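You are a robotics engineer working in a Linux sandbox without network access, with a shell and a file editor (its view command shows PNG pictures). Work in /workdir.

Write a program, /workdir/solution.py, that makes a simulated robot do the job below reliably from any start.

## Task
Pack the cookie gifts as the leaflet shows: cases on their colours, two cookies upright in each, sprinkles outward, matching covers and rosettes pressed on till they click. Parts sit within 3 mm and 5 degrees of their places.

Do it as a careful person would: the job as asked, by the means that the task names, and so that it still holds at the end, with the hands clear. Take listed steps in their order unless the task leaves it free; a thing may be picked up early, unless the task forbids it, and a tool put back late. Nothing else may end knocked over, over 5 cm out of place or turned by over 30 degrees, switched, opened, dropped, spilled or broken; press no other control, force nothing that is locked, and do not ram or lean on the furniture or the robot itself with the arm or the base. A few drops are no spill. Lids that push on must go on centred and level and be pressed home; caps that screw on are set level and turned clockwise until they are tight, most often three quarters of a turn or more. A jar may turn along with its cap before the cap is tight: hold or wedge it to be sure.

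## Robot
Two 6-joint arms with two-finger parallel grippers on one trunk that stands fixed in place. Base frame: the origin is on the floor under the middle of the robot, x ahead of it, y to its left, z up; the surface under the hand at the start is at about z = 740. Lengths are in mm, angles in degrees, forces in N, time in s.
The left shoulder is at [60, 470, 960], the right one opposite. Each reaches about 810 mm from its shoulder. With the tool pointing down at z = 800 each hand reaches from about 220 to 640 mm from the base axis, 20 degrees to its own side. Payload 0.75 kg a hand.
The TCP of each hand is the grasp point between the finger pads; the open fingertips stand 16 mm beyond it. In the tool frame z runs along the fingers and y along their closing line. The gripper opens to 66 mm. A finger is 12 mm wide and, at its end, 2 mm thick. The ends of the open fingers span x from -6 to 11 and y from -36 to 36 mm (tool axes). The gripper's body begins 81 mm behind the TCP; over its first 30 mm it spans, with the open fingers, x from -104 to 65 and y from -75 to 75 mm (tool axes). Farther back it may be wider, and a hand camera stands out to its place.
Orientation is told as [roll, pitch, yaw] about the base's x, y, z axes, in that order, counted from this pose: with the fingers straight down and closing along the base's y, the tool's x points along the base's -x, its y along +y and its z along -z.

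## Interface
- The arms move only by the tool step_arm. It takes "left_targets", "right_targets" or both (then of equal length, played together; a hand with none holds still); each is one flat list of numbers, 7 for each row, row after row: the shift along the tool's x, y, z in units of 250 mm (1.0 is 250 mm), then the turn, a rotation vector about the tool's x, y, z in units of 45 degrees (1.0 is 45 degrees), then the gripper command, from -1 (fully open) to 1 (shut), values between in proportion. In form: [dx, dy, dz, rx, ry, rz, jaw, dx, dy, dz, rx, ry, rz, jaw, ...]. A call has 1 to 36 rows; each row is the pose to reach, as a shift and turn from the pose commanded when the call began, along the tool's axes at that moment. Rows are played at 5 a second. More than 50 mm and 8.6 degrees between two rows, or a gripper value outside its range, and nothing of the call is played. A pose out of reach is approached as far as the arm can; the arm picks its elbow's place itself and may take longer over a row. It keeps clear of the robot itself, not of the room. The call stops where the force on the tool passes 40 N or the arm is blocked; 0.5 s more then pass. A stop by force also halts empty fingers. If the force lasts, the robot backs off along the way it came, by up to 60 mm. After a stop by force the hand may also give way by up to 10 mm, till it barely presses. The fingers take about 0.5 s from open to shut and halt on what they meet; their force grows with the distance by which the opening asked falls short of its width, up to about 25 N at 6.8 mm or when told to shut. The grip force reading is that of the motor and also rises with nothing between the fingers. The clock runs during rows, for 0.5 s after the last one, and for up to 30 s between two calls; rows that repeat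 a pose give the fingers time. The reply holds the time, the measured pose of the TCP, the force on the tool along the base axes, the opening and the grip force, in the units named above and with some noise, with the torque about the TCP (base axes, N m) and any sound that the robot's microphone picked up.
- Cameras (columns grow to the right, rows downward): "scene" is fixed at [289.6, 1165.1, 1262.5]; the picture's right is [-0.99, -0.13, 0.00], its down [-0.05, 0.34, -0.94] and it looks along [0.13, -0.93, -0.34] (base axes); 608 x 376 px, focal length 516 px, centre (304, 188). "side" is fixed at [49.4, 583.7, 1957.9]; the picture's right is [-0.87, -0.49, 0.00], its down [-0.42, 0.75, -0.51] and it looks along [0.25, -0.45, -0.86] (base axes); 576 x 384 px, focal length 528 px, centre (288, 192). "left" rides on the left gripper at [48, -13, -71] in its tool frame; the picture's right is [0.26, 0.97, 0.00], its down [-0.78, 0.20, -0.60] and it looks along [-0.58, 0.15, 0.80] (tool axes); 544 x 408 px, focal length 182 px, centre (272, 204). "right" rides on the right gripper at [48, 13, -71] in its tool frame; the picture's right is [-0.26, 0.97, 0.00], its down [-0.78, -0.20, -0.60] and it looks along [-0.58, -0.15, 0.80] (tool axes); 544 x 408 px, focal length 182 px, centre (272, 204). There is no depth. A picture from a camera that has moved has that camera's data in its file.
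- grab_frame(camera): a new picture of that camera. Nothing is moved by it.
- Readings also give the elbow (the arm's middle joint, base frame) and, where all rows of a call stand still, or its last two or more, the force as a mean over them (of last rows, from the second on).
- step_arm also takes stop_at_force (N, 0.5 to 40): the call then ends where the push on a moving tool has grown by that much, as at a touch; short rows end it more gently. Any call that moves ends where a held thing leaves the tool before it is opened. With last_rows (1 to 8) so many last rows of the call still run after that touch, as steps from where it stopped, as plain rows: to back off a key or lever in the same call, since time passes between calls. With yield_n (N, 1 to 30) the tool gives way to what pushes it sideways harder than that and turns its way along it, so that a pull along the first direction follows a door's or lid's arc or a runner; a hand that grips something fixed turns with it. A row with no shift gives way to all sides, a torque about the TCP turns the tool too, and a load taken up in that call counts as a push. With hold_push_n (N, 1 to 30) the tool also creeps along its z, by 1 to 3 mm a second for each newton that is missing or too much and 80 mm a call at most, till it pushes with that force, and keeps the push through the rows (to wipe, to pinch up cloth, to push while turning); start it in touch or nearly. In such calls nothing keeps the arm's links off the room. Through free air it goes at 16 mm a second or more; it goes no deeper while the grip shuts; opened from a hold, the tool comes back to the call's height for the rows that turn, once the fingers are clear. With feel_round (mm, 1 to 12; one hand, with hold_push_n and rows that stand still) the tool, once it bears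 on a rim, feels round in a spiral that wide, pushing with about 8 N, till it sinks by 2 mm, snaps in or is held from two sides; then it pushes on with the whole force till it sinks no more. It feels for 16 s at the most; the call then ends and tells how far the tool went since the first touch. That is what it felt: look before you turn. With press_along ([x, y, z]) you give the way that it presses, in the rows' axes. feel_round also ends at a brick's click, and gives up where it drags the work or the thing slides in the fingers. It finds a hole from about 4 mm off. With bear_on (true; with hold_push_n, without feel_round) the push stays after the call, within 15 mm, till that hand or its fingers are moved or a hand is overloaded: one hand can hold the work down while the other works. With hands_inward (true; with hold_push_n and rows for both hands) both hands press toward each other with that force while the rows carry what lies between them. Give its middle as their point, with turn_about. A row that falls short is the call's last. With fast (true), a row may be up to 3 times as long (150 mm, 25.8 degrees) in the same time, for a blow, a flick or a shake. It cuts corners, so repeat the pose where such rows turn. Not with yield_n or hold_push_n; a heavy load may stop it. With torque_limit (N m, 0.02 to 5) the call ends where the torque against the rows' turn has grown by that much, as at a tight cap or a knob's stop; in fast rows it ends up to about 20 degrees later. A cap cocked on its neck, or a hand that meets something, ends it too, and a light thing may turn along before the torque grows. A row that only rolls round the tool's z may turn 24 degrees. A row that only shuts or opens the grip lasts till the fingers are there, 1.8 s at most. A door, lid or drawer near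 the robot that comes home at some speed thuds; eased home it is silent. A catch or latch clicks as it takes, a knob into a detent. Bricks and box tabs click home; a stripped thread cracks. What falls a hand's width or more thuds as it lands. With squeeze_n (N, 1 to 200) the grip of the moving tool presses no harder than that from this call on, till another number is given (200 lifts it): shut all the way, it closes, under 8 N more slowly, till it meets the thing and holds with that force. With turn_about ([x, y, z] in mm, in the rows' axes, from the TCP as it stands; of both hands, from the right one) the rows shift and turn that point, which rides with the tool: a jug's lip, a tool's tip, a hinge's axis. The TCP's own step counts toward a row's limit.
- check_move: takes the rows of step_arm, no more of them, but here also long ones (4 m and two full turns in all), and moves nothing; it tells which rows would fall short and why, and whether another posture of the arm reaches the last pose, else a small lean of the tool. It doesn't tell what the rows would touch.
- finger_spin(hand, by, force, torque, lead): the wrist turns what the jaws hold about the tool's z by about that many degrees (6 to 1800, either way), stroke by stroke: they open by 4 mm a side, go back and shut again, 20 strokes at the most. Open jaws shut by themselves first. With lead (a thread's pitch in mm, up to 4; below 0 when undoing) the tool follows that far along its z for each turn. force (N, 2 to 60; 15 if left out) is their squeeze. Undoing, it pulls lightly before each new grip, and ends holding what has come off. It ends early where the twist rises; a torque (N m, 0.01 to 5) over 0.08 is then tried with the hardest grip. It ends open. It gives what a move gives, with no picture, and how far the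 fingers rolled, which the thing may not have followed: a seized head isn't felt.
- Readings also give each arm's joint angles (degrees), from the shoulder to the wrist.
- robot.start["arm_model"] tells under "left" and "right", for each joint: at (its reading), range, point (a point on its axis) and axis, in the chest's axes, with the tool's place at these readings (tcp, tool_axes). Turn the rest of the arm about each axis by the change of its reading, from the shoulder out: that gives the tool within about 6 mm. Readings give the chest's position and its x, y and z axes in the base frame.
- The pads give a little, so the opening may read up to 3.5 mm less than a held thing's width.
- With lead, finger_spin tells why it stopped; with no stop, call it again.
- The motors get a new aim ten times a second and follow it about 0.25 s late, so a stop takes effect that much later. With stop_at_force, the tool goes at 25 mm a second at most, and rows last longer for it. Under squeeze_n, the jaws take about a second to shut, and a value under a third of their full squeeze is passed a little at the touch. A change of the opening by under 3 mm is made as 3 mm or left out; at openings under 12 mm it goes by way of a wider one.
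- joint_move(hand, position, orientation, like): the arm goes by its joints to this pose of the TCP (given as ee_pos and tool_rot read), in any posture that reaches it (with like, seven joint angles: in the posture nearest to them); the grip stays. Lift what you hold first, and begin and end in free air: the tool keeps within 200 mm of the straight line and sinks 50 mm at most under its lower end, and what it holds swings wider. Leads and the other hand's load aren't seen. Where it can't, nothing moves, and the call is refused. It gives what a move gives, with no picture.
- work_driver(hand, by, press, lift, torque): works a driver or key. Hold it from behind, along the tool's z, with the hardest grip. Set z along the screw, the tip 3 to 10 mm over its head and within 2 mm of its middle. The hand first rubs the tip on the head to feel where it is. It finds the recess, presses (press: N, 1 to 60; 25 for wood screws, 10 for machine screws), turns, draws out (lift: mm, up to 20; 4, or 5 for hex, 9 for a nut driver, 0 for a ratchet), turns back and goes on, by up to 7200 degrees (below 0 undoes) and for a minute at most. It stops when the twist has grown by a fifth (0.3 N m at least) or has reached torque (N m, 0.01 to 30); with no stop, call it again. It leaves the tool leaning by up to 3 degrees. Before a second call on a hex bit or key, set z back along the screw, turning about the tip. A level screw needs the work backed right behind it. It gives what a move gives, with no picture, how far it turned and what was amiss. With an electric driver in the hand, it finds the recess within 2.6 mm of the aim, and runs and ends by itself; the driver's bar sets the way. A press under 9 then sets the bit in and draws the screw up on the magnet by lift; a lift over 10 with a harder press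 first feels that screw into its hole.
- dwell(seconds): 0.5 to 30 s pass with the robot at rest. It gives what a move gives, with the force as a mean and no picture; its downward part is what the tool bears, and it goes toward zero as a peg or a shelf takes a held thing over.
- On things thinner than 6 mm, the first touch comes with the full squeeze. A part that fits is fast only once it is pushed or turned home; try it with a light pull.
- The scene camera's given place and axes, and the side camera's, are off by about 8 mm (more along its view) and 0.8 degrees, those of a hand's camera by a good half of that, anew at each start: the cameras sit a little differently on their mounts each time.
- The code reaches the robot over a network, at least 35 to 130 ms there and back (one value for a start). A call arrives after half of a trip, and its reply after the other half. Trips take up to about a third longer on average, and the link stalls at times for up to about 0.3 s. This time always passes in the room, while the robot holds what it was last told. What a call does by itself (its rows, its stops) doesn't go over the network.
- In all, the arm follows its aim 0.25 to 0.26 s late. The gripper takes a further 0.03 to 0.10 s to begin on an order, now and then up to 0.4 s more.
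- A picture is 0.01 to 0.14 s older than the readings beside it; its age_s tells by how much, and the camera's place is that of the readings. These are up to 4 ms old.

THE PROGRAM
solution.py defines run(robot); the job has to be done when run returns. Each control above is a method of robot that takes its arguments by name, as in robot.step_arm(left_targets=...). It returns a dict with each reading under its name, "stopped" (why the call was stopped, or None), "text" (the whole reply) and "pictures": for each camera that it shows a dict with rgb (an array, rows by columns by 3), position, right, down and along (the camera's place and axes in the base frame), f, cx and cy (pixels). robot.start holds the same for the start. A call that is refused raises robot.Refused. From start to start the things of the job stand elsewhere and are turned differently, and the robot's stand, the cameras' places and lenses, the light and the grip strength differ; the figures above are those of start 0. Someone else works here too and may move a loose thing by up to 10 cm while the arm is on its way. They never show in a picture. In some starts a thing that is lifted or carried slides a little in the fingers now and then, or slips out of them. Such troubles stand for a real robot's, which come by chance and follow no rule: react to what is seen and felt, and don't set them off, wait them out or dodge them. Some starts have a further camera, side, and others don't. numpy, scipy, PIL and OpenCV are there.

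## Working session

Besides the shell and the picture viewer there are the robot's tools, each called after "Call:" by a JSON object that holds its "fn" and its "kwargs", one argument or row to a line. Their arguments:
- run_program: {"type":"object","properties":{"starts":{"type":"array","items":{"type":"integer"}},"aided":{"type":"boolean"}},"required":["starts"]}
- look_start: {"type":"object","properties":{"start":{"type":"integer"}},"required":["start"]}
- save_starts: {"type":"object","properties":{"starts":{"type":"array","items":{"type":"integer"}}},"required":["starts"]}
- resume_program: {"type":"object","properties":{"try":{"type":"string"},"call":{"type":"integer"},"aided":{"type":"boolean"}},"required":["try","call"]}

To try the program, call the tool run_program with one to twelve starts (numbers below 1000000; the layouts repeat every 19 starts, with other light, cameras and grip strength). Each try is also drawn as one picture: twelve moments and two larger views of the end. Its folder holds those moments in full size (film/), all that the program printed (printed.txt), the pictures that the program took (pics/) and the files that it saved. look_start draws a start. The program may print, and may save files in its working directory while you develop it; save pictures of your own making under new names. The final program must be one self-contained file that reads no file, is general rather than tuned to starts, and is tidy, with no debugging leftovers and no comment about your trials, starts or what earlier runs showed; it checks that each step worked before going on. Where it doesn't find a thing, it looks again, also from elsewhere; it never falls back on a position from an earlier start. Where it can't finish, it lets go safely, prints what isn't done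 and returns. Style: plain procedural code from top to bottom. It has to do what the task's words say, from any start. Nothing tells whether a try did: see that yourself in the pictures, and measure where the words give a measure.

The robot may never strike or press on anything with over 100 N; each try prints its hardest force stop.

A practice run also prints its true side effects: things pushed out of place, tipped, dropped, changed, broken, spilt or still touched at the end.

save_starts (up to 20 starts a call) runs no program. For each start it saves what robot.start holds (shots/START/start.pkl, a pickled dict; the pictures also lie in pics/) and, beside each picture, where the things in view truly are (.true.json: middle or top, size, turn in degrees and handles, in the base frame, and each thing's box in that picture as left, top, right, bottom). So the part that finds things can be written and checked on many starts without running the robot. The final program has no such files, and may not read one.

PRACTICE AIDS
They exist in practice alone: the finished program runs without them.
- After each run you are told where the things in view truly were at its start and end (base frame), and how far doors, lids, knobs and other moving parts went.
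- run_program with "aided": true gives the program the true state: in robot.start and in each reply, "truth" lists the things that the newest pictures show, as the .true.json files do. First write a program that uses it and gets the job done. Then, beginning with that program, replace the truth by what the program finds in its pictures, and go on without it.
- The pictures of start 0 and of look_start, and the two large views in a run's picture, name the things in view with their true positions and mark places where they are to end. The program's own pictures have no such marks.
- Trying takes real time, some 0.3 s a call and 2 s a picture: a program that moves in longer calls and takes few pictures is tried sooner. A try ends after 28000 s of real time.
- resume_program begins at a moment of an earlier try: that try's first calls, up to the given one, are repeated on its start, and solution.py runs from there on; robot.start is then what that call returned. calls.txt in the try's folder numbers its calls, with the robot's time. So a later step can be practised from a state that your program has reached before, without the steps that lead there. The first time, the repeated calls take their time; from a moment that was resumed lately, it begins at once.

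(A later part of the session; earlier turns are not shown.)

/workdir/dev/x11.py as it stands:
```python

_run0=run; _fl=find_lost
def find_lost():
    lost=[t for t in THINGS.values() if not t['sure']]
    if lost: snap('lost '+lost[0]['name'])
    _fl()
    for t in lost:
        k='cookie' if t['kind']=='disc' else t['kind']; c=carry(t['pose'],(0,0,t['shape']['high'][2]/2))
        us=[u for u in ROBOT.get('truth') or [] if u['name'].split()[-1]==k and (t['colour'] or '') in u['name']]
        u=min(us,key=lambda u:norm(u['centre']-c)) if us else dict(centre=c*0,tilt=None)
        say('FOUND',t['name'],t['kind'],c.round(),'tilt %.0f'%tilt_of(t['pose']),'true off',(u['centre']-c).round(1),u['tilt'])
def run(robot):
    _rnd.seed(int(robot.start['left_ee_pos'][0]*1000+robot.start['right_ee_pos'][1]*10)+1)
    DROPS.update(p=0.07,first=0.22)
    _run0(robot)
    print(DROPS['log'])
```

```bash
cd /workdir && cat src/d_vision.py src/e_search.py
```

```text
# ---------------------------------------------------------------- fitting shapes to pictures

BOARD_COLOUR = np.array([200.0, 165.0, 120.0])


def look(hand):
    """A new view from this hand's camera."""
    arm = ARM[hand]
    picture = ROBOT["link"].grab_frame(camera=hand)["pictures"][hand]
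    return dict(hand=hand, q=arm["q"],
                image=np.asarray(picture["rgb"], np.float32) * arm["gain"].astype(np.float32),
                focal=picture["f"], centre=np.array([picture["cx"], picture["cy"]]) - 0.5,
                fingers=fingers_shape(arm["width"]))


def view_tool(view):
    return forward(view["hand"], view["q"] + ARM[view["hand"]]["offset"])


def view_camera(view):
    return view_tool(view) @ ARM[view["hand"]]["mount"]


def project(view, points):
    return points[..., :2] / np.maximum(points[..., 2:], 1e-3) * view["focal"] + view["centre"]


def in_picture(view, points, margin=3):
    pixels = project(view, points)
    size = np.array(view["image"].shape[1::-1])
    return (points[..., 2] > 15) & np.all((pixels > margin) & (pixels < size - 1 - margin), -1)


def hidden(points, solids):
    """Which points (camera frame) lie behind one of the solids (planes in the camera frame)."""
    slope = np.tensordot(points, solids[..., :3], (1, 2))
    reach = -(solids[..., 3] + 0.1) / np.where(abs(slope) < 1e-9, 1e-9, slope)
    enter = np.where(slope < 0, reach, 0).max(2, initial=0)
    leave = np.where(slope < 0, 1, reach).min(2, initial=1)
    return (enter < leave).any(1)


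def blockers(view, things):
    """The solids of the fingers and of these things, in the view's camera frame."""
    camera = view_camera(view)
    return np.concatenate([view["fingers"][1] @ ARM[view["hand"]]["mount"]]
                          + [t["shape"]["solids"] @ inv(t["pose"]) @ camera for t in things])


def finger_mask(view):
    if "mask" not in view:
        height, width = view["image"].shape[:2]
        grid = np.stack(np.meshgrid(np.arange(1.5, width, 4), np.arange(1.5, height, 4)), -1)
        rays = np.c_[(grid.reshape(-1, 2) - view["centre"]) / view["focal"], np.ones(grid.size // 2)]
        mask = hidden(rays * 500, blockers(view, [])).reshape(grid.shape[:2])
        view["mask"] = cv2.resize(mask.astype(np.float32), (width, height))
    return view["mask"]


def sample(image, pixels):
    pixels = pixels.astype(np.float32)
    return cv2.remap(image, pixels[..., 0], pixels[..., 1], cv2.INTER_LINEAR, borderMode=cv2.BORDER_REPLICATE)


def outline(view, form, seen, solids):
    """The visible edge points of a shape at a pose in the camera frame: numbers, pixels, normals."""
    points = carry(seen, form["points"])
    along, inward = form["along"] @ seen[:3, :3].T, form["inward"] @ seen[:3, :3].T
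    smooth = ~along.any(1)
    along[smooth] = np.cross(inward[smooth], unit(points[smooth]))
    ids = np.flatnonzero(in_picture(view, points) & (~smooth | (abs(np.sum(inward * unit(points), 1)) < 0.09)))
    ids = ids[~hidden(points[ids], np.concatenate([solids, form["solids"] @ inv(seen)]))]
    pixels = project(view, points[ids])
    along, inward = (project(view, points[ids] + 0.1 * way[ids]) - pixels for way in (along, inward))
    normals = unit(along[:, ::-1] * (-1, 1))
    return ids, pixels, normals * np.where(np.sum(inward * normals, 1) < 0, -1, 1)[:, None]


def find_edges(view, contrast, pixels, normals, radius):
    """How far along each normal the best matching edge lies; NaN where there is none."""
    step = max(0.5, radius / 16)
    count = int(round(radius / step)) + 2
    offsets = np.arange(-count, count + 1) * step
    spots = pixels[:, None] + offsets[:, None] * normals[:, None]
    across = normals[:, None, ::-1] * (-1, 1) * max(1, step)
    values = sum(sample(view["image"], spots + k * across) for k in (-1, 0, 1)) / 3
    change = values[:, 4:] - values[:, :-4]
    strength = np.where(contrast.any(1)[:, None], np.sum(change * contrast[:, None], 2), 0.58 * norm(change))
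    strength /= values.mean((1, 2))[:, None] + 25
    if radius > 12 and view.get("masked", True):
        covered = sample(finger_mask(view), spots)
        strength *= (covered[:, 4:] + covered[:, :-4]) < 0.01
    low, mid, high, offsets = strength[:, :-2], strength[:, 1:-1], strength[:, 2:], offsets[3:-3]
    peaks = np.where((mid > low) & (mid >= high) & (mid > 0.06), np.minimum(mid, 0.35), 0)
    best = np.arange(len(pixels)), np.argmax(peaks * np.exp(-0.85 * (offsets / radius) ** 2), 1)
    between = (low[best] - high[best]) / np.minimum(low[best] - 2 * mid[best] + high[best], -1e-9)
    return np.where(peaks[best] > 0, offsets[best[1]] + 0.5 * step * between, np.nan)


def match(view, form, seen, solids, radius):
    """Edge offsets of a shape (pixels), and how they change with a twist of the shape."""
    ids, pixels, normals = outline(view, form, seen, solids)
    if not len(ids):
        return np.zeros(0), np.zeros((0, 6))
    points = carry(seen, form["points"][ids])
    pull = np.c_[normals, -np.sum(normals * points[:, :2], 1) / points[:, 2]] * view["focal"] / points[:, 2:]
    pull = pull @ seen[:3, :3]
    return (find_edges(view, form["contrast"][ids], pixels, normals, radius),
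            np.c_[pull, np.radians(np.cross(form["points"][ids], pull))])


def adjust(sightings, poses_of, spread, radii, x=None):
    """Fits the unknowns x (expected 0, give or take spread) to the edges in the pictures.

    sightings lists (view, shape, hiding solids); poses_of(x) gives each shape's pose in its camera's
    frame. Returns x, its covariance, and for each sighting how many edge points fit and are in view.
    """
    x = np.zeros(len(spread)) if x is None else x.copy()
    prior = np.diag(1 / np.square(spread))
    for radius in radii:
        poses = np.array(poses_of(x))
        steps = np.array([np.linalg.inv(poses) @ poses_of(x + 0.01 * e) for e in np.eye(len(x))])
        chain = np.concatenate([steps[..., :3, 3], np.degrees(steps[..., [2, 0, 1], [1, 2, 0]])], -1) / 0.01
        found = [match(view, form, seen, solids, radius) for (view, form, solids), seen in zip(sightings, poses)]
        offsets = np.concatenate([f[0] for f in found])
        slopes = np.concatenate([f[1] @ chain[:, k].T for k, f in enumerate(found)])
        good, step = ~np.isnan(offsets), np.zeros(len(x))
        for scale in radius * np.array([0.6, 0.4, 0.25, 0.18]):
            rest = offsets[good] - slopes[good] @ step
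            weighed = slopes[good].T / (1 + (rest / scale) ** 2) ** 2 / (2.5 * scale) ** 2
            information = weighed @ slopes[good] + prior
            step = np.linalg.solve(information, weighed @ offsets[good] - prior @ x)
        x += step
    fits = [(np.sum(abs(f[0] - f[1] @ chain[:, k].T @ step) < 1.0), len(f[0])) for k, f in enumerate(found)]
    return x, np.linalg.inv(information), np.array(fits)


# ---------------------------------------------------------------- calibration

def calibrate_mount(hand, views):
    """Finds the camera's true place on the hand from the fingers, which stand out in the mean of all views."""
    view = dict(views[0], image=np.mean([v["image"] for v in views], 0), masked=False)
    form, given = view["fingers"][0], ARM[hand]["given_mount"]
    spread = np.array([3, 3, 6, 0.35, 0.35, 0.35])
    sighting, results = [(view, form, form["solids"])], []
    for start in itertools.product((-4, 0, 4), (-4, 0, 4), (-12, -4, 4, 12), (0,), (0,), (0,)):
        x, _, fits = adjust(sighting, lambda x: [inv(given @ twist(x))], spread, (24, 12, 6, 3, 2.5),
                            np.array(start, float))
        results.append((fits[0, 0], list(x)))
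    ARM[hand]["mount"] = ARM[hand]["finger_mount"] = given @ twist(max(results)[1])
    say('mount', max(results)[0], np.round(max(results)[1], 1))  #dbg


def nudged(thing, step):
    """The thing's pose after a small step in its free directions."""
    full = np.zeros(6)
    full[thing["free"]] = step
    return thing["pose"] @ twist(full)


def calibrate_arms(views, things, radii, slack):
    """Fits the joint offsets of both arms and the poses of these things to all views at once."""
    arm_spread = np.array([1.5, 1.5, 1.5, 3, 3, 3, 0.3, 0.3, 0.3, 0.15, 0.15, 0.15])
    spread = np.concatenate([arm_spread, arm_spread] + [np.array(slack)[t["free"]] for t in things])
    cuts = np.cumsum([12, 12] + [len(t["free"]) for t in things])[:-1]
    sightings = [(v, t["shape"], blockers(v, [o for o in things if o is not t])) for v in views for t in things]

    def poses_of(x):
        parts = np.split(x, cuts)
        arms = dict(zip(HANDS, parts))
        places = [nudged(t, step) for t, step in zip(things, parts[2:])]
        cameras = [forward(v["hand"], v["q"] + arms[v["hand"]][:6]) @ ARM[v["hand"]]["finger_mount"]
                   @ twist(arms[v["hand"]][6:]) for v in views]
        return [inv(camera) @ place for camera in cameras for place in places]

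    x = np.zeros(len(spread))
    for k, hand in enumerate(HANDS):
        x[12 * k:12 * k + 12] = np.r_[ARM[hand]["offset"], untwist(inv(ARM[hand]["finger_mount"]) @ ARM[hand]["mount"])]
    x, _, fits = adjust(sightings, poses_of, spread, radii, x)
    parts = np.split(x, cuts)
    for hand, part in zip(HANDS, parts):
        ARM[hand].update(offset=part[:6], mount=ARM[hand]["finger_mount"] @ twist(part[6:]))
    for thing, step in zip(things, parts[2:]):
        thing["pose"] = nudged(thing, step)
    return fits.reshape(len(views), len(things), 2)


def board_colour(view, board):
    """The colour of the board's lit parts in this view."""
    grid = np.stack(np.meshgrid(np.arange(-160, 161, 8), np.arange(-420, 421, 8), 0), -1).reshape(-1, 3)
    points = carry(inv(view_camera(view)) @ board["pose"], grid)
    pixels = project(view, points[in_picture(view, points)])[None]
    colours = sample(view["image"], pixels)[0][sample(finger_mask(view), pixels)[0] < 0.01]
    return np.median(colours[colours[:, 0] >= np.percentile(colours[:, 0], 40)], 0)


# ---------------------------------------------------------------- searching for things

def ramp(value, zero, one):
    return np.clip((value - zero) / (one - zero), 0, 1)


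def colour_map(view, colour):
    """How much each pixel looks like this colour, from 0 to 1."""
    if "colours" not in view:
        r, g, b = cv2.split(cv2.GaussianBlur(view["image"], (0, 0), 0.6) + 4)
        hue = (g - b) / (abs(r - np.minimum(g, b)) + 2)
        rose = ramp(hue, 0.36, 0.22) * ramp(g / r, 0.92, 0.82) * ramp(r, 35, 55)
        view["colours"] = dict(
            white=ramp(np.minimum(b, g) / r, 0.7, 0.82) * ramp(g, 90, 140) * ramp(b / r, 1.2, 1.08),
            teal=ramp(g / r, 1.02, 1.15) * ramp(b / g, 1.08, 1.0),
            pink=rose * ramp(b / r, 0.3, 0.55), red=rose * ramp(b / r, 0.72, 0.45), rose=rose,
            wood=ramp(hue, 0.2, 0.33) * ramp(g / r, 0.92, 0.86),
            icing=ramp(g / r, 0.85, 0.91) * ramp(b / g, 0.95, 0.88) * ramp(g, 110, 150),
            gold=ramp(b / r, 0.46, 0.34) * ramp(g / r, 0.45, 0.6))
    return 1 - view["colours"][colour[4:]] if colour.startswith("not ") else view["colours"][colour]


def plan_view(views, colour, z, corner, size, cell):
    """The colour map of a level plane, seen from above and averaged over the views."""
    total, weight = np.full(size[::-1], 0.003, np.float32), np.full(size[::-1], 0.01, np.float32)
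    for view in views:
        plane = (inv(view_camera(view)) @ shift(*corner, z))[:3, [0, 1, 3]] * (cell, cell, 1)
        lens = np.array([[view["focal"], 0, view["centre"][0]], [0, view["focal"], view["centre"][1]], [0, 0, 1]])
        depth = plane[2, 0] * np.arange(size[0]) + plane[2, 1] * np.arange(size[1])[:, None] + plane[2, 2]
        value, clear = (cv2.warpPerspective(image, lens @ plane, size, flags=cv2.INTER_LINEAR | cv2.WARP_INVERSE_MAP)
                        for image in (colour_map(view, colour), 1 - finger_mask(view)))
        clear *= (depth > 20) * (250 / np.maximum(depth, 120)) ** 2
        total += value * clear
        weight += clear
    return total / weight


def patch_spots(form):
    return np.reshape([(x, y, z) for _, z, x, y in form["patches"]], (-1, 3))


def turned_round(form, z):
    """Level attitudes of a shape at this height."""
    step = min(7.5, 270 / norm(patch_spots(form)[:, :2]).max())
    return [level(0, 0, z, yaw) for yaw in np.arange(0, form["period"], step)]


def tipped(form, tilt):
    """Attitudes of a shape that is tipped by this much, any way, and rests on the board or on a low thing."""
    tips = [spin(y=tilt) @ spin(z=way) for way in range(0, form["period"] if tilt else 1, 30)]
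    return [level(0, 0, floor - carry(tip, form["points"])[:, 2].min(), yaw) @ tip
            for tip in tips for floor in BOARD_Z + np.array([-2, 10, 22]) for yaw in range(0, 360, 15)]


def likely_places(views, form, centre, half, attitudes, count):
    """The poses within centre +- half at which the shape's patches match best, in one of these attitudes."""
    cell, maps = 2.5, {}
    spots = np.array([carry(attitude, patch_spots(form)) for attitude in attitudes])
    margin = int(abs(spots[..., :2]).max() / cell) + 2
    inner = (2 * np.array(half) / cell).astype(int)
    corner, size = np.subtract(centre, half) - margin * cell, tuple(int(n) for n in inner + 2 * margin)
    best, which = np.zeros(inner[::-1], np.float32), np.zeros(inner[::-1], int)
    for k, cells in enumerate(np.round(spots / (cell, cell, 1)).astype(int) + (margin, margin, 0)):
        score = 0
        for (colour, *_), (i, j, z) in zip(form["patches"], cells):
            if (colour, z) not in maps:
                maps[colour, z] = plan_view(views, colour, z, corner, size, cell)
            score = score + maps[colour, z][j:j + inner[1], i:i + inner[0]]
        which[score > best] = k
        best = np.maximum(best, score)
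    places = []
    for _ in range(count):
        j, i = np.unravel_index(np.argmax(best), best.shape)
        places.append(shift(*(corner + (np.array([i, j]) + margin) * cell)) @ attitudes[which[j, i]])
        cv2.circle(best, (int(i), int(j)), 6, 0, -1)
    return places


def refine(views, thing, others, reach=6.0, spread=(8, 8, 4, 6, 6, 10)):
    """The thing's pose fitted to its edges, the share of them that fit, and how many were in view."""
    sightings = [(view, thing["shape"], blockers(view, others)) for view in views]
    eyes = [inv(view_camera(view)) for view in views]
    depth = min(norm(carry(eye, thing["pose"][:3, 3])) for eye in eyes)
    radius = max(3.0, reach * views[0]["focal"] / depth)
    x, covariance, fits = adjust(sightings, lambda x: [eye @ nudged(thing, x) for eye in eyes],
                                 np.array(spread)[thing["free"]], np.geomspace(radius, 2.5, 5))
    fit, seen = fits.sum(0)
    return dict(pose=nudged(thing, x), share=fit / max(seen, 1), seen=seen, doubt=np.sqrt(np.diag(covariance)))


def colour_share(views, form, place, others):
    """How well the shape's patches that are in view show their colours, from 0 to 1."""
    values = []
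    for view in views:
        points = carry(inv(view_camera(view)) @ place, patch_spots(form))
        clear = in_picture(view, points) & ~hidden(points, blockers(view, others))
        pixels = np.round(project(view, points)).astype(int)
        values += [colour_map(view, form["patches"][k][0])[pixels[k, 1], pixels[k, 0]] for k in np.flatnonzero(clear)]
    return float(np.sum(values) + 0.5) / (len(values) + 1)
```

```bash
cd /workdir && cat src/f_scene.py src/h_survey.py
```

```text
# ---------------------------------------------------------------- the scene

THINGS = {}
FLAT, ANY_WAY = [0, 1, 2, 5], [0, 1, 2, 3, 4, 5]    # the directions in which a fit may move a thing
LOOSE = ("case", "cover", "rosette", "disc")


def add_thing(name, kind, form, place, colour=None, base=None):
    THINGS[name] = dict(name=name, kind=kind, colour=colour, shape=form, pose=place, base=base,
                        free=FLAT, sure=True, tries=0)
    return THINGS[name]


def of_kind(*kinds):
    return [t for t in THINGS.values() if t["kind"] in kinds]


def family(thing):
    """The thing and all that sits in it or on it."""
    return [thing] + [u for t in THINGS.values() if t["base"] == thing["name"] for u in family(t)]


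def others(*things):
    return [t for t in THINGS.values() if t["kind"] != "board" and all(t["name"] != u["name"] for u in things)]


def load_of(hand):
    return next((t for t in THINGS.values() if "held" in t and t["hand"] == hand), None)


def lose(thing):
    """Notes that a thing may have fallen."""
    thing.update(base=None, sure=False)
    if thing["kind"] == "cookie":
        thing.update(kind="disc", shape=disc_shape(), pose=thing["pose"] @ inv(LYING))


@contextlib.contextmanager
def counted(thing):
    """Counts the tries with a thing that go wrong, so that the next one goes about it differently."""
    thing["tries"] += 1
    yield
    thing["tries"] -= 1


def relocate(thing, place):
    change = place @ inv(thing["pose"])
    for member in family(thing):
        member["pose"] = twist(untwist(change @ member["pose"]))


def assembly(thing):
    """One shape for the thing's whole family."""
    parts = [(t["shape"], inv(thing["pose"]) @ t["pose"]) for t in family(thing)]
    form = dict(thing["shape"], patches=[], points=np.concatenate([carry(T, f["points"]) for f, T in parts]),
                contrast=np.concatenate([f["contrast"] for f, _ in parts]),
                solids=np.concatenate([f["solids"] @ inv(T) for f, T in parts]))
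    for key in ("along", "inward"):
        form[key] = np.concatenate([f[key] @ T[:3, :3].T for f, T in parts])
    for k, (part, T) in enumerate(parts):
        for colour, z, x, y in part["patches"]:
            spot = carry(T, (x, y, z))
            spots_above = [carry(inv(U), spot) for _, U in parts[k + 1:]]
            if not any(np.all(abs(s[:2]) < f["high"][:2] + 2) for s, (f, _) in zip(spots_above, parts[k + 1:])):
                form["patches"].append((colour, round(spot[2]), *spot[:2]))
    return form


def footprint(thing, place):
    return carry(place, box(*(2 * thing["shape"]["high"][:2]), 0, 0))


def on_board(thing, place, margin=0.0):
    spots = carry(inv(THINGS["board"]["pose"]), footprint(thing, place))[:, :2]
    return bool(np.all(abs(spots) < np.array(BOARD_SIZE) / 2 - margin))


def resting(thing, place):
    """The ways (pose, free directions) in which a thing may lie there: flat, or tipped over the board's edge."""
    flat, board = level(*place[:2, 3], BOARD_Z, yaw_of(place)), THINGS["board"]["pose"]
    local = carry(inv(board), flat[:3, 3])[:2]
    axis = np.argmax(abs(local) - np.array(BOARD_SIZE) / 2)
    beyond, outward = abs(local[axis]) - BOARD_SIZE[axis] / 2, board[:3, axis] * np.sign(local[axis])
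    if beyond < -8 or thing["kind"] not in LOOSE:
        return [(flat, FLAT)]
    extent = max((footprint(thing, flat) - flat[:3, 3]) @ outward) if thing["kind"] != "rosette" else 15.0
    hinge = shift(*(flat[:3, 3] - beyond * outward))
    angle = np.degrees(np.arctan2(BOARD_Z - TABLE_Z, max(extent + beyond, 15)))
    ways = [(flat, FLAT)] * int(beyond < 8)
    ways += [(hinge @ pose(turn=np.cross((0, 0, angle), outward)) @ inv(hinge) @ flat, ANY_WAY)] * int(beyond < extent + 6)
    return ways + [(shift(z=TABLE_Z - BOARD_Z) @ flat, ANY_WAY)] * int(beyond > extent - 6)


def best_fit(views, thing, starts, possible=None, **how):
    """The best of the fits that begin at these (pose, free directions), scored by edges and colours together."""
    form, rest = assembly(thing), others(*family(thing))
    fits = [dict(pose=thing["pose"], free=thing["free"], share=0, colour=0, seen=0, score=0)]
    for start, free in starts:
        fit = refine(views, dict(shape=form, pose=start, free=free), rest, **how)
        fit.update(free=free, colour=colour_share(views, form, fit["pose"], rest))
        fit["score"] = (fit["share"] + fit["colour"]) * min(1, fit["seen"] / (20 * len(views))) ** 0.5
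        if possible is None or possible(thing, fit["pose"]):
            fits.append(fit)
    return max(fits, key=lambda f: f["score"])


def convincing(fit):
    return fit["score"] > 1.05 and fit["share"] > 0.42


def thorough_fit(views, thing, starts):
    """The best fit; where that is a poor one, fits that begin all round it have their chance as well."""
    fit = best_fit(views, thing, starts)
    if fit["share"] < 0.6:
        ring = [spin(z=way) @ shift(4.5) @ spin(z=-way) for way in range(0, 360, 60)]
        starts = [(fit["pose"] @ step @ spin(z=turn), fit["free"]) for step in ring for turn in start_turns(thing)]
        fit = max(fit, best_fit(views, thing, starts), key=lambda f: f["score"])
    return fit


def start_turns(thing):
    return (0, 15, -15) if thing["kind"] == "rosette" else (0,)


def unclaimed(places, thing):
    """Those of the places at which nothing else is known to be."""
    known = [t for t in others(*family(thing)) if t["sure"] and "held" not in t]
    middle = (0, 0, min(thing["shape"]["high"][2] / 2, 8))
    return [place for place in places if distance_to(carry(place, [middle]), known) > 0.6 * middle[2]]


def candidates(views, thing, centre, half, count):
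    """Where near the centre the thing may lie, as (pose, free directions)."""
    form = assembly(thing)
    places = unclaimed(likely_places(views, form, centre, half, turned_round(form, BOARD_Z), count + 8), thing)
    return [way for place in places[:count] for turn in start_turns(thing)
            for way in resting(thing, place @ spin(z=turn))]


def accept(thing, fit):
    """Takes over a fit, if it is convincing; the thing's frame stays turned as it was, as far as it can."""
    say('fit', thing['name'], *((untwist(inv(thing['pose'])@fit['pose']@spin(z=wrap(yaw_of(fit["pose"]) - yaw_of(thing["pose"]),thing['shape']['period'])-yaw_of(fit["pose"]) + yaw_of(thing["pose"]))).round(1), 'share %.2f col %.2f n %d'%(fit['share'],fit['colour'],fit['seen'])) if 'pose' in fit else ()), '' if convincing(fit) else 'BAD')  #dbg
    if not convincing(fit):
        return False
    turned = yaw_of(inv(thing["pose"]) @ fit["pose"])
    relocate(thing, fit["pose"] @ spin(z=wrap(turned, thing["shape"]["period"]) - turned))
    thing.update(free=fit["free"], sure=True)
    return True


def root_of(thing):
    return root_of(THINGS[thing["base"]]) if thing["base"] else thing


def locate(views, thing, half=14):
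    """Finds a thing that stands on the table, at most half away from where it was."""
    near = candidates(views, thing, thing["pose"][:2, 3], (half, half), 2 if half < 30 else 4)
    return accept(thing, thorough_fit(views, thing, [(thing["pose"], thing["free"])] + near))


def can_lean(thing, place):
    """Whether a thing can rest like this: inside nothing, and touching something or standing on its edge."""
    around = [t for t in others(thing) if t["sure"]]
    points = carry(place, thing["shape"]["points"])
    if points[:, 2].min() < TABLE_Z - 4 or distance_to(points, around) < -5:
        return False
    return distance_to(carry(place, bulk(thing)), around) < 5 or tilt_of(place) > 80


def locate_fallen(views, thing, half):
    """Finds a thing that may have fallen from where it was, and may lean on something."""
    form, centre = thing["shape"], thing["pose"][:2, 3]
    flat = thorough_fit(views, thing, candidates(views, thing, centre, (half, half), 3))
    places = [shift(z=-fall) @ thing["pose"] for fall in range(0, 50, 8)]
    for tilt in range(0, 91 if thing["kind"] == "disc" else 55, 18):
        places += unclaimed(likely_places(views, form, centre, (half, half), tipped(form, tilt), 8), thing)[:2]
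    fit = best_fit(views, thing, [(place, ANY_WAY) for place in places], can_lean, spread=(8, 8, 8, 12, 12, 12))
    for _ in range(2):
        nudges = [(fit["pose"] @ twist(step), ANY_WAY) for step in np.r_[np.eye(6), -np.eye(6)] * (3, 3, 4, 9, 9, 9)]
        fit = max(fit, best_fit(views, thing, nudges, can_lean, reach=4), key=lambda f: f["score"])
    say('fallen', 'flat %.2f any %.2f' % (flat['score'], fit['score']), 'tilt %.0f' % tilt_of(fit['pose']), fit['pose'][:3, 3].round())  #dbg
    if tilt_of(fit["pose"]) < 5:
        fit.update(pose=level(*fit["pose"][:3, 3], yaw_of(fit["pose"])), free=FLAT)
    return accept(thing, fit if fit["score"] > flat["score"] + 0.08 else flat)


def locate_part(views, thing):
    """Finds any thing near where it was: a cookie by its rack, a gift by itself, as it has play in the stand."""
    root = root_of(thing)
    if root is thing or root["kind"] != "stand":
        return locate(views, root)
    case = next(t for t in of_kind("case") if any(u is thing for u in family(t)))
    before = case["pose"]
    near = likely_places(views, assembly(case), before[:2, 3], (9, 9), turned_round(case["shape"], before[2, 3]), 1)[0]
    if not accept(case, best_fit(views, case, [(before, FLAT), (near, FLAT)], reach=4)):
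        return locate(views, root)
    moved = shift(*(case["pose"] - before)[:3, 3])
    relocate(case, inv(moved) @ case["pose"])
    relocate(root, moved @ root["pose"])
    return True


def sprinkles_side(view, cookie):
    """Above zero where more pink specks show on the cookie's +y side than on the other."""
    r, g, b = cv2.split(view["image"])
    specks = ramp((b - g) / (r + 20), -0.03, 0.06) * ramp(r, 50, 90)
    counts = []
    for side in (1, -1):
        grid = np.stack(np.meshgrid(np.arange(-20, 21, 0.5), side * np.arange(3.5, 7, 0.5), (34, 40, 46)), -1)
        points = carry(inv(view_camera(view)) @ cookie["pose"], grid.reshape(-1, 3))
        counts.append(sample(specks, project(view, points)[None]).mean())
    say('sprinkles', np.round(counts,3))  #dbg
    return counts[0] - counts[1]


# ---------------------------------------------------------------- looking for things

# Where the left hand looks from: position, yaw, lean and the way it leans. The right hand mirrors it.
SURVEY = ((430, 200, 990, 60, 10, 0), (330, 330, 1000, 0, -10, 0), (540, 420, 1000, 0, 12, 0),
          (440, 120, 1010, 0, 3, -40), (540, 100, 960, -85, 20, -40), (400, 60, 980, -120, 5, -50))


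def survey(lift=0.0):
    """Views of the whole table from both hands."""
    views = []
    for hand in HANDS:
        s = SIDE[hand]
        if load_of(hand):
            continue
        set_jaw(hand, OPEN)
        for x, y, z, yaw, lean, toward in SURVEY:
            travel(hand, raised(hand, leaning(x, s * y, z + lift, s * yaw, lean, s * toward), 0))
            views.append(look(hand))
    return views


def calibrate(views):
    """Calibrates cameras, arms and colours on the fingers and the board."""
    own = {hand: [view for view in views if view["hand"] == hand] for hand in HANDS}
    for hand in HANDS:
        calibrate_mount(hand, own[hand])
    board = add_thing("board", "board", board_shape(), level(450, 20, BOARD_Z, 0))
    for radii in ((90, 90, 60, 60, 40, 40, 25, 15), (15, 8, 4, 2.5)):
        calibrate_arms(views, [board], radii, (40, 80, 0.01, 0, 0, 2))
    for hand in HANDS:
        gain = BOARD_COLOUR / np.median([board_colour(view, board) for view in own[hand]], 0)
        ARM[hand]["gain"] = ARM[hand]["gain"] * gain
        for view in own[hand]:
            view["image"] *= gain.astype(np.float32)


def fit_anywhere(views, thing):
    return thorough_fit(views, thing, candidates(views, thing, THINGS["board"]["pose"][:2, 3], (260, 560), 3))


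def find_anywhere(views, *things):
    """Finds things on the whole table. Of two that look alike, the one that fits better is placed first."""
    for thing in things:
        thing["sure"] = False
    for thing in sorted(things, key=lambda t: -fit_anywhere(views, t)["score"]) if len(things) > 1 else things:
        accept(thing, fit_anywhere(views, thing))
    return all(thing["sure"] for thing in things)


def find_all(views):
    """Finds the things of the job; for what does not show, the hands look again from other heights."""
    lifts = [-60, 40]

    def find(kind, *entries):
        things = [add_thing(name, kind, form, np.eye(4), colour) for name, form, colour in entries]
        while not find_anywhere(views, *things) and lifts:
            views.extend(survey(lifts.pop(0)))
        for thing in things:
            if not thing["sure"]:
                print(f"The {THINGS.pop(thing['name'])['name']} is not to be found.")

    find("stand", ("stand", stand_shape(), None))
    for k in (1, 2):
        find("rack", (f"rack {k}", rack_shape(full=True), None))
    find("case", *((colour + " case", case_shape(colour), colour) for colour in COLOURS))
    calibrate_arms(views, list(THINGS.values()), (8, 5, 3, 2.5, 2.5), (10, 10, 0.01, 3, 3, 5))
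    for k, (rack, seat) in enumerate(itertools.product(of_kind("rack"), RACK_SEATS)):
        facing = rack["pose"] @ spin(z=180 * (rack["pose"][0, 1] > 0))
        add_thing(f"cookie {k + 1}", "cookie", cookie_shape(), facing @ seat, base=rack["name"])
        rack["shape"] = rack_shape()
    find("cover", *((colour + " cover", cover_shape(colour), colour) for colour in COLOURS))
    for k in (1, 2, 3):
        find("rosette", (f"rosette {k}", rosette_shape(), None))


def look_over(spot, height, yaw):
    """A view of a spot from the nearer free hand, well above it."""
    hand = min(HANDS, key=lambda h: (bool(load_of(h)), -SIDE[h] * spot[1]))
    toward = np.degrees(np.arctan2(*(spot[:2] - SHOULDER[hand][:2])[::-1]))
    travel(hand, raised(hand, leaning(*spot[:2], BOARD_Z + height, toward + yaw, 5, toward), 0))
    set_jaw(hand, OPEN)
    return look(hand)


def search(thing, views=()):
    """Looks for a thing that is not where it was: nearby first, then over the whole table."""
    if thing["kind"] == "cookie":
        lose(thing)
    if views and locate(views, thing, 130):
        return
    spot = thing["pose"][:3, 3]
    views = [look_over(spot, 170, yaw) for yaw in (-80, 0, 80)]
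    if thing["sure"] and locate(views, thing, 170):
        return
    if thing["kind"] in LOOSE:
        for neighbour in others(thing):
            if neighbour["sure"] and not neighbour["base"] and distance_to([spot], [neighbour]) < 50:
                locate(views, neighbour)
        if locate_fallen(views, thing, 120):
            return
    if not find_anywhere(survey(), thing) and not find_anywhere(survey(-60), thing):
        if thing["kind"] != "stand":
            for member in family(thing):
                del THINGS[member["name"]]
        raise Trouble(f"the {thing['name']} is not to be found")


def find_lost():
    """Finds what may have fallen. A disc that has stayed upright is a cookie again."""
    for thing in [t for t in THINGS.values() if not t["sure"]]:
        search(thing)
        if thing["kind"] == "disc" and tilt_of(thing["pose"] @ LYING) < 24:
            thing.update(kind="cookie", shape=cookie_shape(), pose=thing["pose"] @ LYING, free=FLAT)
```

```bash
cd /workdir && cat src/g_motion.py; ./mk.sh dev/drop.py dev/x11.py; cat tmp/ev.sh sy.sh
```

```text
# ---------------------------------------------------------------- moving clear of things

HIGH_Z = 880.0                                      # an empty hand at this height passes over everything


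def box_points(low, high, spacing):
    """Points on the surface of a box."""
    axes = [np.linspace(a, b, int((b - a) / spacing) + 2) for a, b in zip(low, high)]
    points = np.stack(np.meshgrid(*axes), -1).reshape(-1, 3)
    return points[np.any((points == low) | (points == high), 1)]


def finger_points(width):
    depths = np.array([0, 4, 8, 13, 19, 26, 34, 44, 56, 70, 83])[:, None, None] / 83
    rings = FINGER_HULL[:4] * (1 - depths) + FINGER_HULL[4:8] * depths
    points = np.concatenate([rings, (rings + rings[:, [1, 3, 0, 2]]) / 2]).reshape(-1, 3) + (0, width / 2, 0)
    return np.concatenate([points, points * (1, -1, 1)])


HAND_BODY = np.concatenate([box_points((-104, -75, -111), (65, 75, -81), 18),
                            box_points((30, -35, -100), (68, 35, -58), 18),
                            box_points((-104, -75, -200), (75, 75, -112), 40)])


def bulk(thing):
    return box_points(thing["shape"]["low"], thing["shape"]["high"], 12)


def distance_to(points, things):
    """How near the points come to any of the things."""
    least = 1000.0
    for thing in things:
        local = carry(inv(thing["pose"]), points)
        local = local[norm(local - np.clip(local, thing["shape"]["low"], thing["shape"]["high"])) < 50]
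        if len(local):
            solids = thing["shape"]["solids"]
            least = min(least, (solids[..., :3] @ local.T + solids[..., 3:]).max(1).min())
    return least


def room_for_body(T):
    """How far the gripper's body stays from the board, the things and the leaflet behind the board."""
    points = carry(T, HAND_BODY)
    x, y, z = carry(inv(THINGS["board"]["pose"]), points).T
    leaflet = np.maximum(BOARD_SIZE[0] / 2 + 60 + 0.45 * z - x, abs(y) - 260)
    return min(z.min(), leaflet.min(), distance_to(points, others()))


def room_for_hand(T, width, obstacles):
    """How far the hand stays from the obstacles; the fingertips may come right down to the board."""
    fingers = carry(T, finger_points(width))
    floor = min(distance_to(fingers, of_kind("board")), fingers[:, 2].min() - TABLE_Z)
    return min(distance_to(fingers, obstacles), floor + 5.5, room_for_body(T) - 8)


def leaning(x, y, z, yaw, lean=0.0, toward=0.0):
    """A tool pose whose fingers point down and by lean toward the given bearing."""
    return pose((x, y, z), carry(spin(z=toward), (0, -lean, 0))) @ spin(z=yaw) @ DOWN


def raised(hand, T, z):
    """The pose at no less than this height, drawn toward the shoulder as far as the arm's reach demands."""
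    T = shift(z=max(z - T[2, 3], 0)) @ T
    d = wrist_of(T) - SHOULDER[hand]
    excess = norm(d[:2]) - np.sqrt(REACH ** 2 - d[2] ** 2)
    return shift(*(-max(excess, 0) * unit(d[:2]))) @ T


def park(hand):
    load = load_of(hand)
    travel(hand, leaning(260, SIDE[hand] * 490, 860 if load else 1000, 0), load)


def passes(hand, goals, load):
    """Whether hand and load clear everything between the first of these poses and the last."""
    points = np.concatenate([finger_points(ARM[hand]["width"]), carry(load["held"], bulk(load))])
    start, end = (inverse(hand, T) - ARM[hand]["offset"] for T in goals)
    for q in [start] + path_to(hand, start, end, 15):
        T = forward(hand, q + ARM[hand]["offset"])
        spots = carry(T, points)
        if spots[:, 2].min() < BOARD_Z + 12 or distance_to(spots, others(load)) < 12 or room_for_body(T) < 15:
            return False
    return True


def travel(hand, goal, load=None):
    """Moves to a pose over everything, once the other hand is away. A load is carried as low as may be."""
    other = HANDS[1 - HANDS.index(hand)]
    if SIDE[other] * tool_pose(other)[1, 3] < 400 and SIDE[hand] * goal[1, 3] < 400:
        park(other)
    ends = tool_pose(hand), goal
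    far, turned = apart(*ends)
    if far < 25 and turned < 15:
        return move(hand, goal, stride=12)
    z = HIGH_Z
    if load:
        z = next((z for z in np.arange(min(T[2, 3] for T in ends), 940, 10)
                  if passes(hand, [raised(hand, T, z) for T in ends], load)), 940)
    return move(hand, *[raised(hand, T, z) for T in ends if T[2, 3] < z - 2], goal, stride=28 if load else 38)


# ---------------------------------------------------------------- choosing how to take a thing

# The height of the fingertips over a thing's underside, the opening on the way there, and its width.
GRIP_Z = {"case": 11.5, "cookie": 39.0, "disc": 1.0, "cover": 20.0, "rosette": 7.0, "stand": 13.0}
OPENING = {"case": 66.0, "cookie": 20.0, "disc": 66.0, "cover": 66.0, "rosette": 52.0, "stand": 38.0}
WIDTH = {"case": 50.8, "cookie": 8.3, "disc": 55.0, "cover": 51.2, "rosette": 34.0, "stand": 18.5}
ROUND = ("rosette", "disc")
STEP_BACK = 55.0                                    # from a grasp to where the hand looks at it
SHOVE = 45.0                                        # how far a case is shoved at a time
LAST_RESORT = 150.0                                 # the extra cost of a grasp that a case may slip from


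def grasp_at(z, turn, lean, roll=0.0, x=0.0, y=0.0):
    """The tool in a thing's frame: turned about the vertical, leaning about its closing line, rolled across it."""
    rise = 6.5 * abs(np.sin(np.radians(lean))) + 22 * abs(np.sin(np.radians(roll)))
    return shift(x, y, z + rise) @ spin(z=turn) @ spin(x=roll) @ spin(y=lean) @ DOWN @ inv(TIPS)


def true_grasps(kind):
    """Grasps with the pads flat on the thing, and what each costs. A disc is taken slantwise, to be stood up."""
    if kind == "disc":
        return [(abs(lean - 40) + 0.05 * turn, grasp_at(GRIP_Z[kind], turn, way * lean, x=-0.1 * lean))
                for turn, way in ((0, 1), (180, -1)) for lean in range(32, 57, 4)]
    turns = range(0, 360, 45 if kind == "rosette" else 180)
    return [(abs(lean), grasp_at(GRIP_Z[kind], turn, lean)) for turn in turns for lean in range(-28, 29, 4)]


def rough_grasps(kind):
    """Grasps that reach farther; the thing turns to the pads as they close."""
    if kind == "rosette":
        return [(abs(lean), grasp_at(GRIP_Z[kind], turn, lean))
                for turn in range(0, 360, 15) for lean in range(-44, 45, 4)]
    if kind == "disc":
        return [(abs(lean) + 4 * z, grasp_at(z, turn, lean))
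                for z in (1, 4.5) for turn in range(0, 360, 18) for lean in range(-52, 53, 4)]
    grasps = []
    for skew, roll in itertools.product((0, -9, 9, -18, 18), (0, -8, 8, -14, 14, -20, 20, -26, 26)):
        slant = abs(skew) + abs(roll)
        if slant < 27 and (kind == "cover" or abs(roll) < 9):
            cost = 1.2 * abs(skew) + 2 * abs(roll) + LAST_RESORT * (kind == "case" and slant > 9)
            for z, turn, x in itertools.product((5, 12) if kind == "case" else (16,), (0, 180), (0, -14, 14)):
                y = 0.04 * roll * np.cos(np.radians(turn))
                grasps += [(cost + z + 0.5 * abs(x) + abs(lean), grasp_at(z, turn + skew, lean, roll, x, y))
                           for lean in range(-48, 49, 6)]
    return grasps


def effort(hand, T):
    """What it costs to work at a pose and a step back from it: the straighter the arm, the less exact it is."""
    if not (reachable(hand, T) and reachable(hand, T @ shift(z=-STEP_BACK))):
        return np.inf
    return 0.6 * max(norm(wrist_of(T) - SHOULDER[hand]) - 560, 0)


def plan_placing(thing, place, targets):
    """The cheapest way (cost, hand, grasp, target's number) to take a thing from a place straight to a target."""
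    ways = []
    for hand in HANDS:
        for cost, grasp in true_grasps(thing["kind"]):
            cost += effort(hand, place @ grasp)
            for k, target in enumerate(targets) if cost < np.inf else ():
                roll = inverse(hand, place @ grasp)[5] - inverse(hand, target @ grasp)[5]
                ways.append((cost + effort(hand, target @ grasp) + 0.02 * abs(roll), hand, grasp, k))
    obstacles = [t for t in others(thing) if t["name"] != thing["base"]]
    for cost, hand, grasp, k in sorted((w for w in ways if w[0] < np.inf), key=lambda w: w[0])[:80]:
        if room_for_hand(place @ grasp, OPENING[thing["kind"]], obstacles) > 3 and room_for_body(targets[k] @ grasp) > 6:
            return cost, hand, grasp, k
    return np.inf, None, None, None


def free_spots(thing, keep_clear):
    """Level poses on the board with some room around them, and how much; the nearest first."""
    board, around, spots = THINGS["board"]["pose"], others(thing), []
    turns = [t for t in sorted(range(-180, 180, 30), key=abs) if wrap(t, thing["shape"]["period"]) == t]
    for x, y in itertools.product(np.arange(-125, 60, 15), np.arange(-400, 401, 20)):
        spot = carry(board, (x, y, 0))
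        spots.append((norm(spot[:2] - thing["pose"][:2, 3]) + 0.5 * x, tuple(spot)))
    for _, spot in sorted(spots):
        if distance_to(np.add([spot], (0, 0, 8)), around + keep_clear) > 30:
            for turn in turns:
                place = level(*spot, yaw_of(thing["pose"]) + turn)
                if on_board(thing, place, 3):
                    points = carry(place, bulk(thing))
                    yield place, min(distance_to(points, around), distance_to(points, keep_clear) - 12)


def squared(thing, held):
    """The thing's pose in the tool's frame once it has turned and moved to lie flat between the pads."""
    middle = carry(held, (0, 0, GRIP_Z[thing["kind"]]))
    turn = np.cross(held[:3, 1], (0, np.sign(held[1, 1]), 0)) * (thing["kind"] not in ROUND)
    return pose(middle * (1, 0, 1), unit(turn) * np.degrees(np.arcsin(norm(turn)))) @ shift(*-middle) @ held


def cheapest_grasps(thing, grasps, opening):
    """A few ways (cost, hand, grasp) for each hand that have room; other ones after a try that failed."""
    ways, skip = [], thing["tries"] % 4
    for hand in HANDS:
        costs = sorted(((cost + effort(hand, thing["pose"] @ grasp), hand, grasp) for cost, grasp in grasps),
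                       key=lambda way: way[0])
        roomy = (way for way in costs
                 if way[0] < np.inf and room_for_hand(thing["pose"] @ way[2], opening, others(thing)) > 2)
        ways += list(itertools.islice(roomy, 5 + skip))[-5:]
    return sorted(ways, key=lambda way: way[0])


def plan_fetching(thing, ways, targets, keep_clear):
    """One of the ways (hand, grasp, spot) to take a thing to a free spot from which it can go to a target."""
    spots = list(free_spots(thing, keep_clear))
    for limit, gap, goals in ((20, 24, targets), (35, 16, targets), (50, 12, targets), (1000, 12, [])):
        for spot in (place for place, room in spots if room > gap):
            for cost, hand, grasp in ways:
                T = spot @ inv(squared(thing, inv(grasp)))
                if (cost - ways[0][0] + effort(hand, T) < limit
                        and room_for_hand(T, OPENING[thing["kind"]], others(thing)) > 5):
                    if not goals or plan_placing(thing, spot, goals)[0] < limit + 10:
                        return hand, grasp, spot
                    break
    raise Trouble(f"there is no way to fetch the {thing['name']}")


def plan_shoving(case):
    """A way (hand, touch, stroke) to shove a case toward a shoulder with the side of the shut fingers, or None."""
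    middle, ways = case["pose"][:3, 3], []
    for turn in range(0, 360, 15):
        facing = case["pose"] @ spin(z=turn)
        path = carry(facing, [(0, y, 10) for y in (15, 30, SHOVE)])
        gain = min(norm(middle - s) for s in SHOULDER.values()) - min(norm(path[-1] - s) for s in SHOULDER.values())
        if gain > 15 and distance_to(path, others(case)) > 48:
            behind = footprint(case, spin(z=-turn))[:, 1].max() + 16
            touches = [(abs(lean) - gain, spin(z=turn) @ shift(y=-behind) @ spin(z=flip) @ grasp_at(11, 0, lean, x=-0.1 * lean))
                       for flip in (0, 180) for lean in range(-52, 53, 4)]
            ways += [(*way, facing[:3, 1] * (behind - 35 + SHOVE)) for way in cheapest_grasps(case, touches, 0)]
    for _, hand, touch, stroke in sorted(ways, key=lambda way: way[0]):
        end = shift(*stroke) @ case["pose"] @ touch
        if effort(hand, end) < np.inf and room_for_hand(end, 0, others(case)) > 2:
            return hand, touch, stroke
    return None
2037 solution.py
#!/bin/bash
# ev.sh run [from] [n]
grep -n '=====\|TROUBLE\|DROP \|FOUND\|FETCH\|SHOVE\|shoved\|fallen\|DELIVER\|BAD\|PLACED\|NOT HOME\|CAUGHT\|SHORT' /workdir/runs/$1/say.txt | sed 's/  */ /g;s/\[ /[/g;s/ \]/]/g' | cut -c1-${W:-125} | awk -F: -v a=${2:-0} '$1>=a' | head -${3:-200}
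#!/bin/bash
# sy.sh run [from] [to]
sed -n "${2:-1},${3:-9999}p" /workdir/runs/$1/say.txt | sed 's/  */ /g;s/\[ /[/g;s/ \]/]/g;s/ None//;s/ \[\]$//;s/\.0,/,/g;s/\.0\]/]/g' | cut -c1-${W:-170}
```

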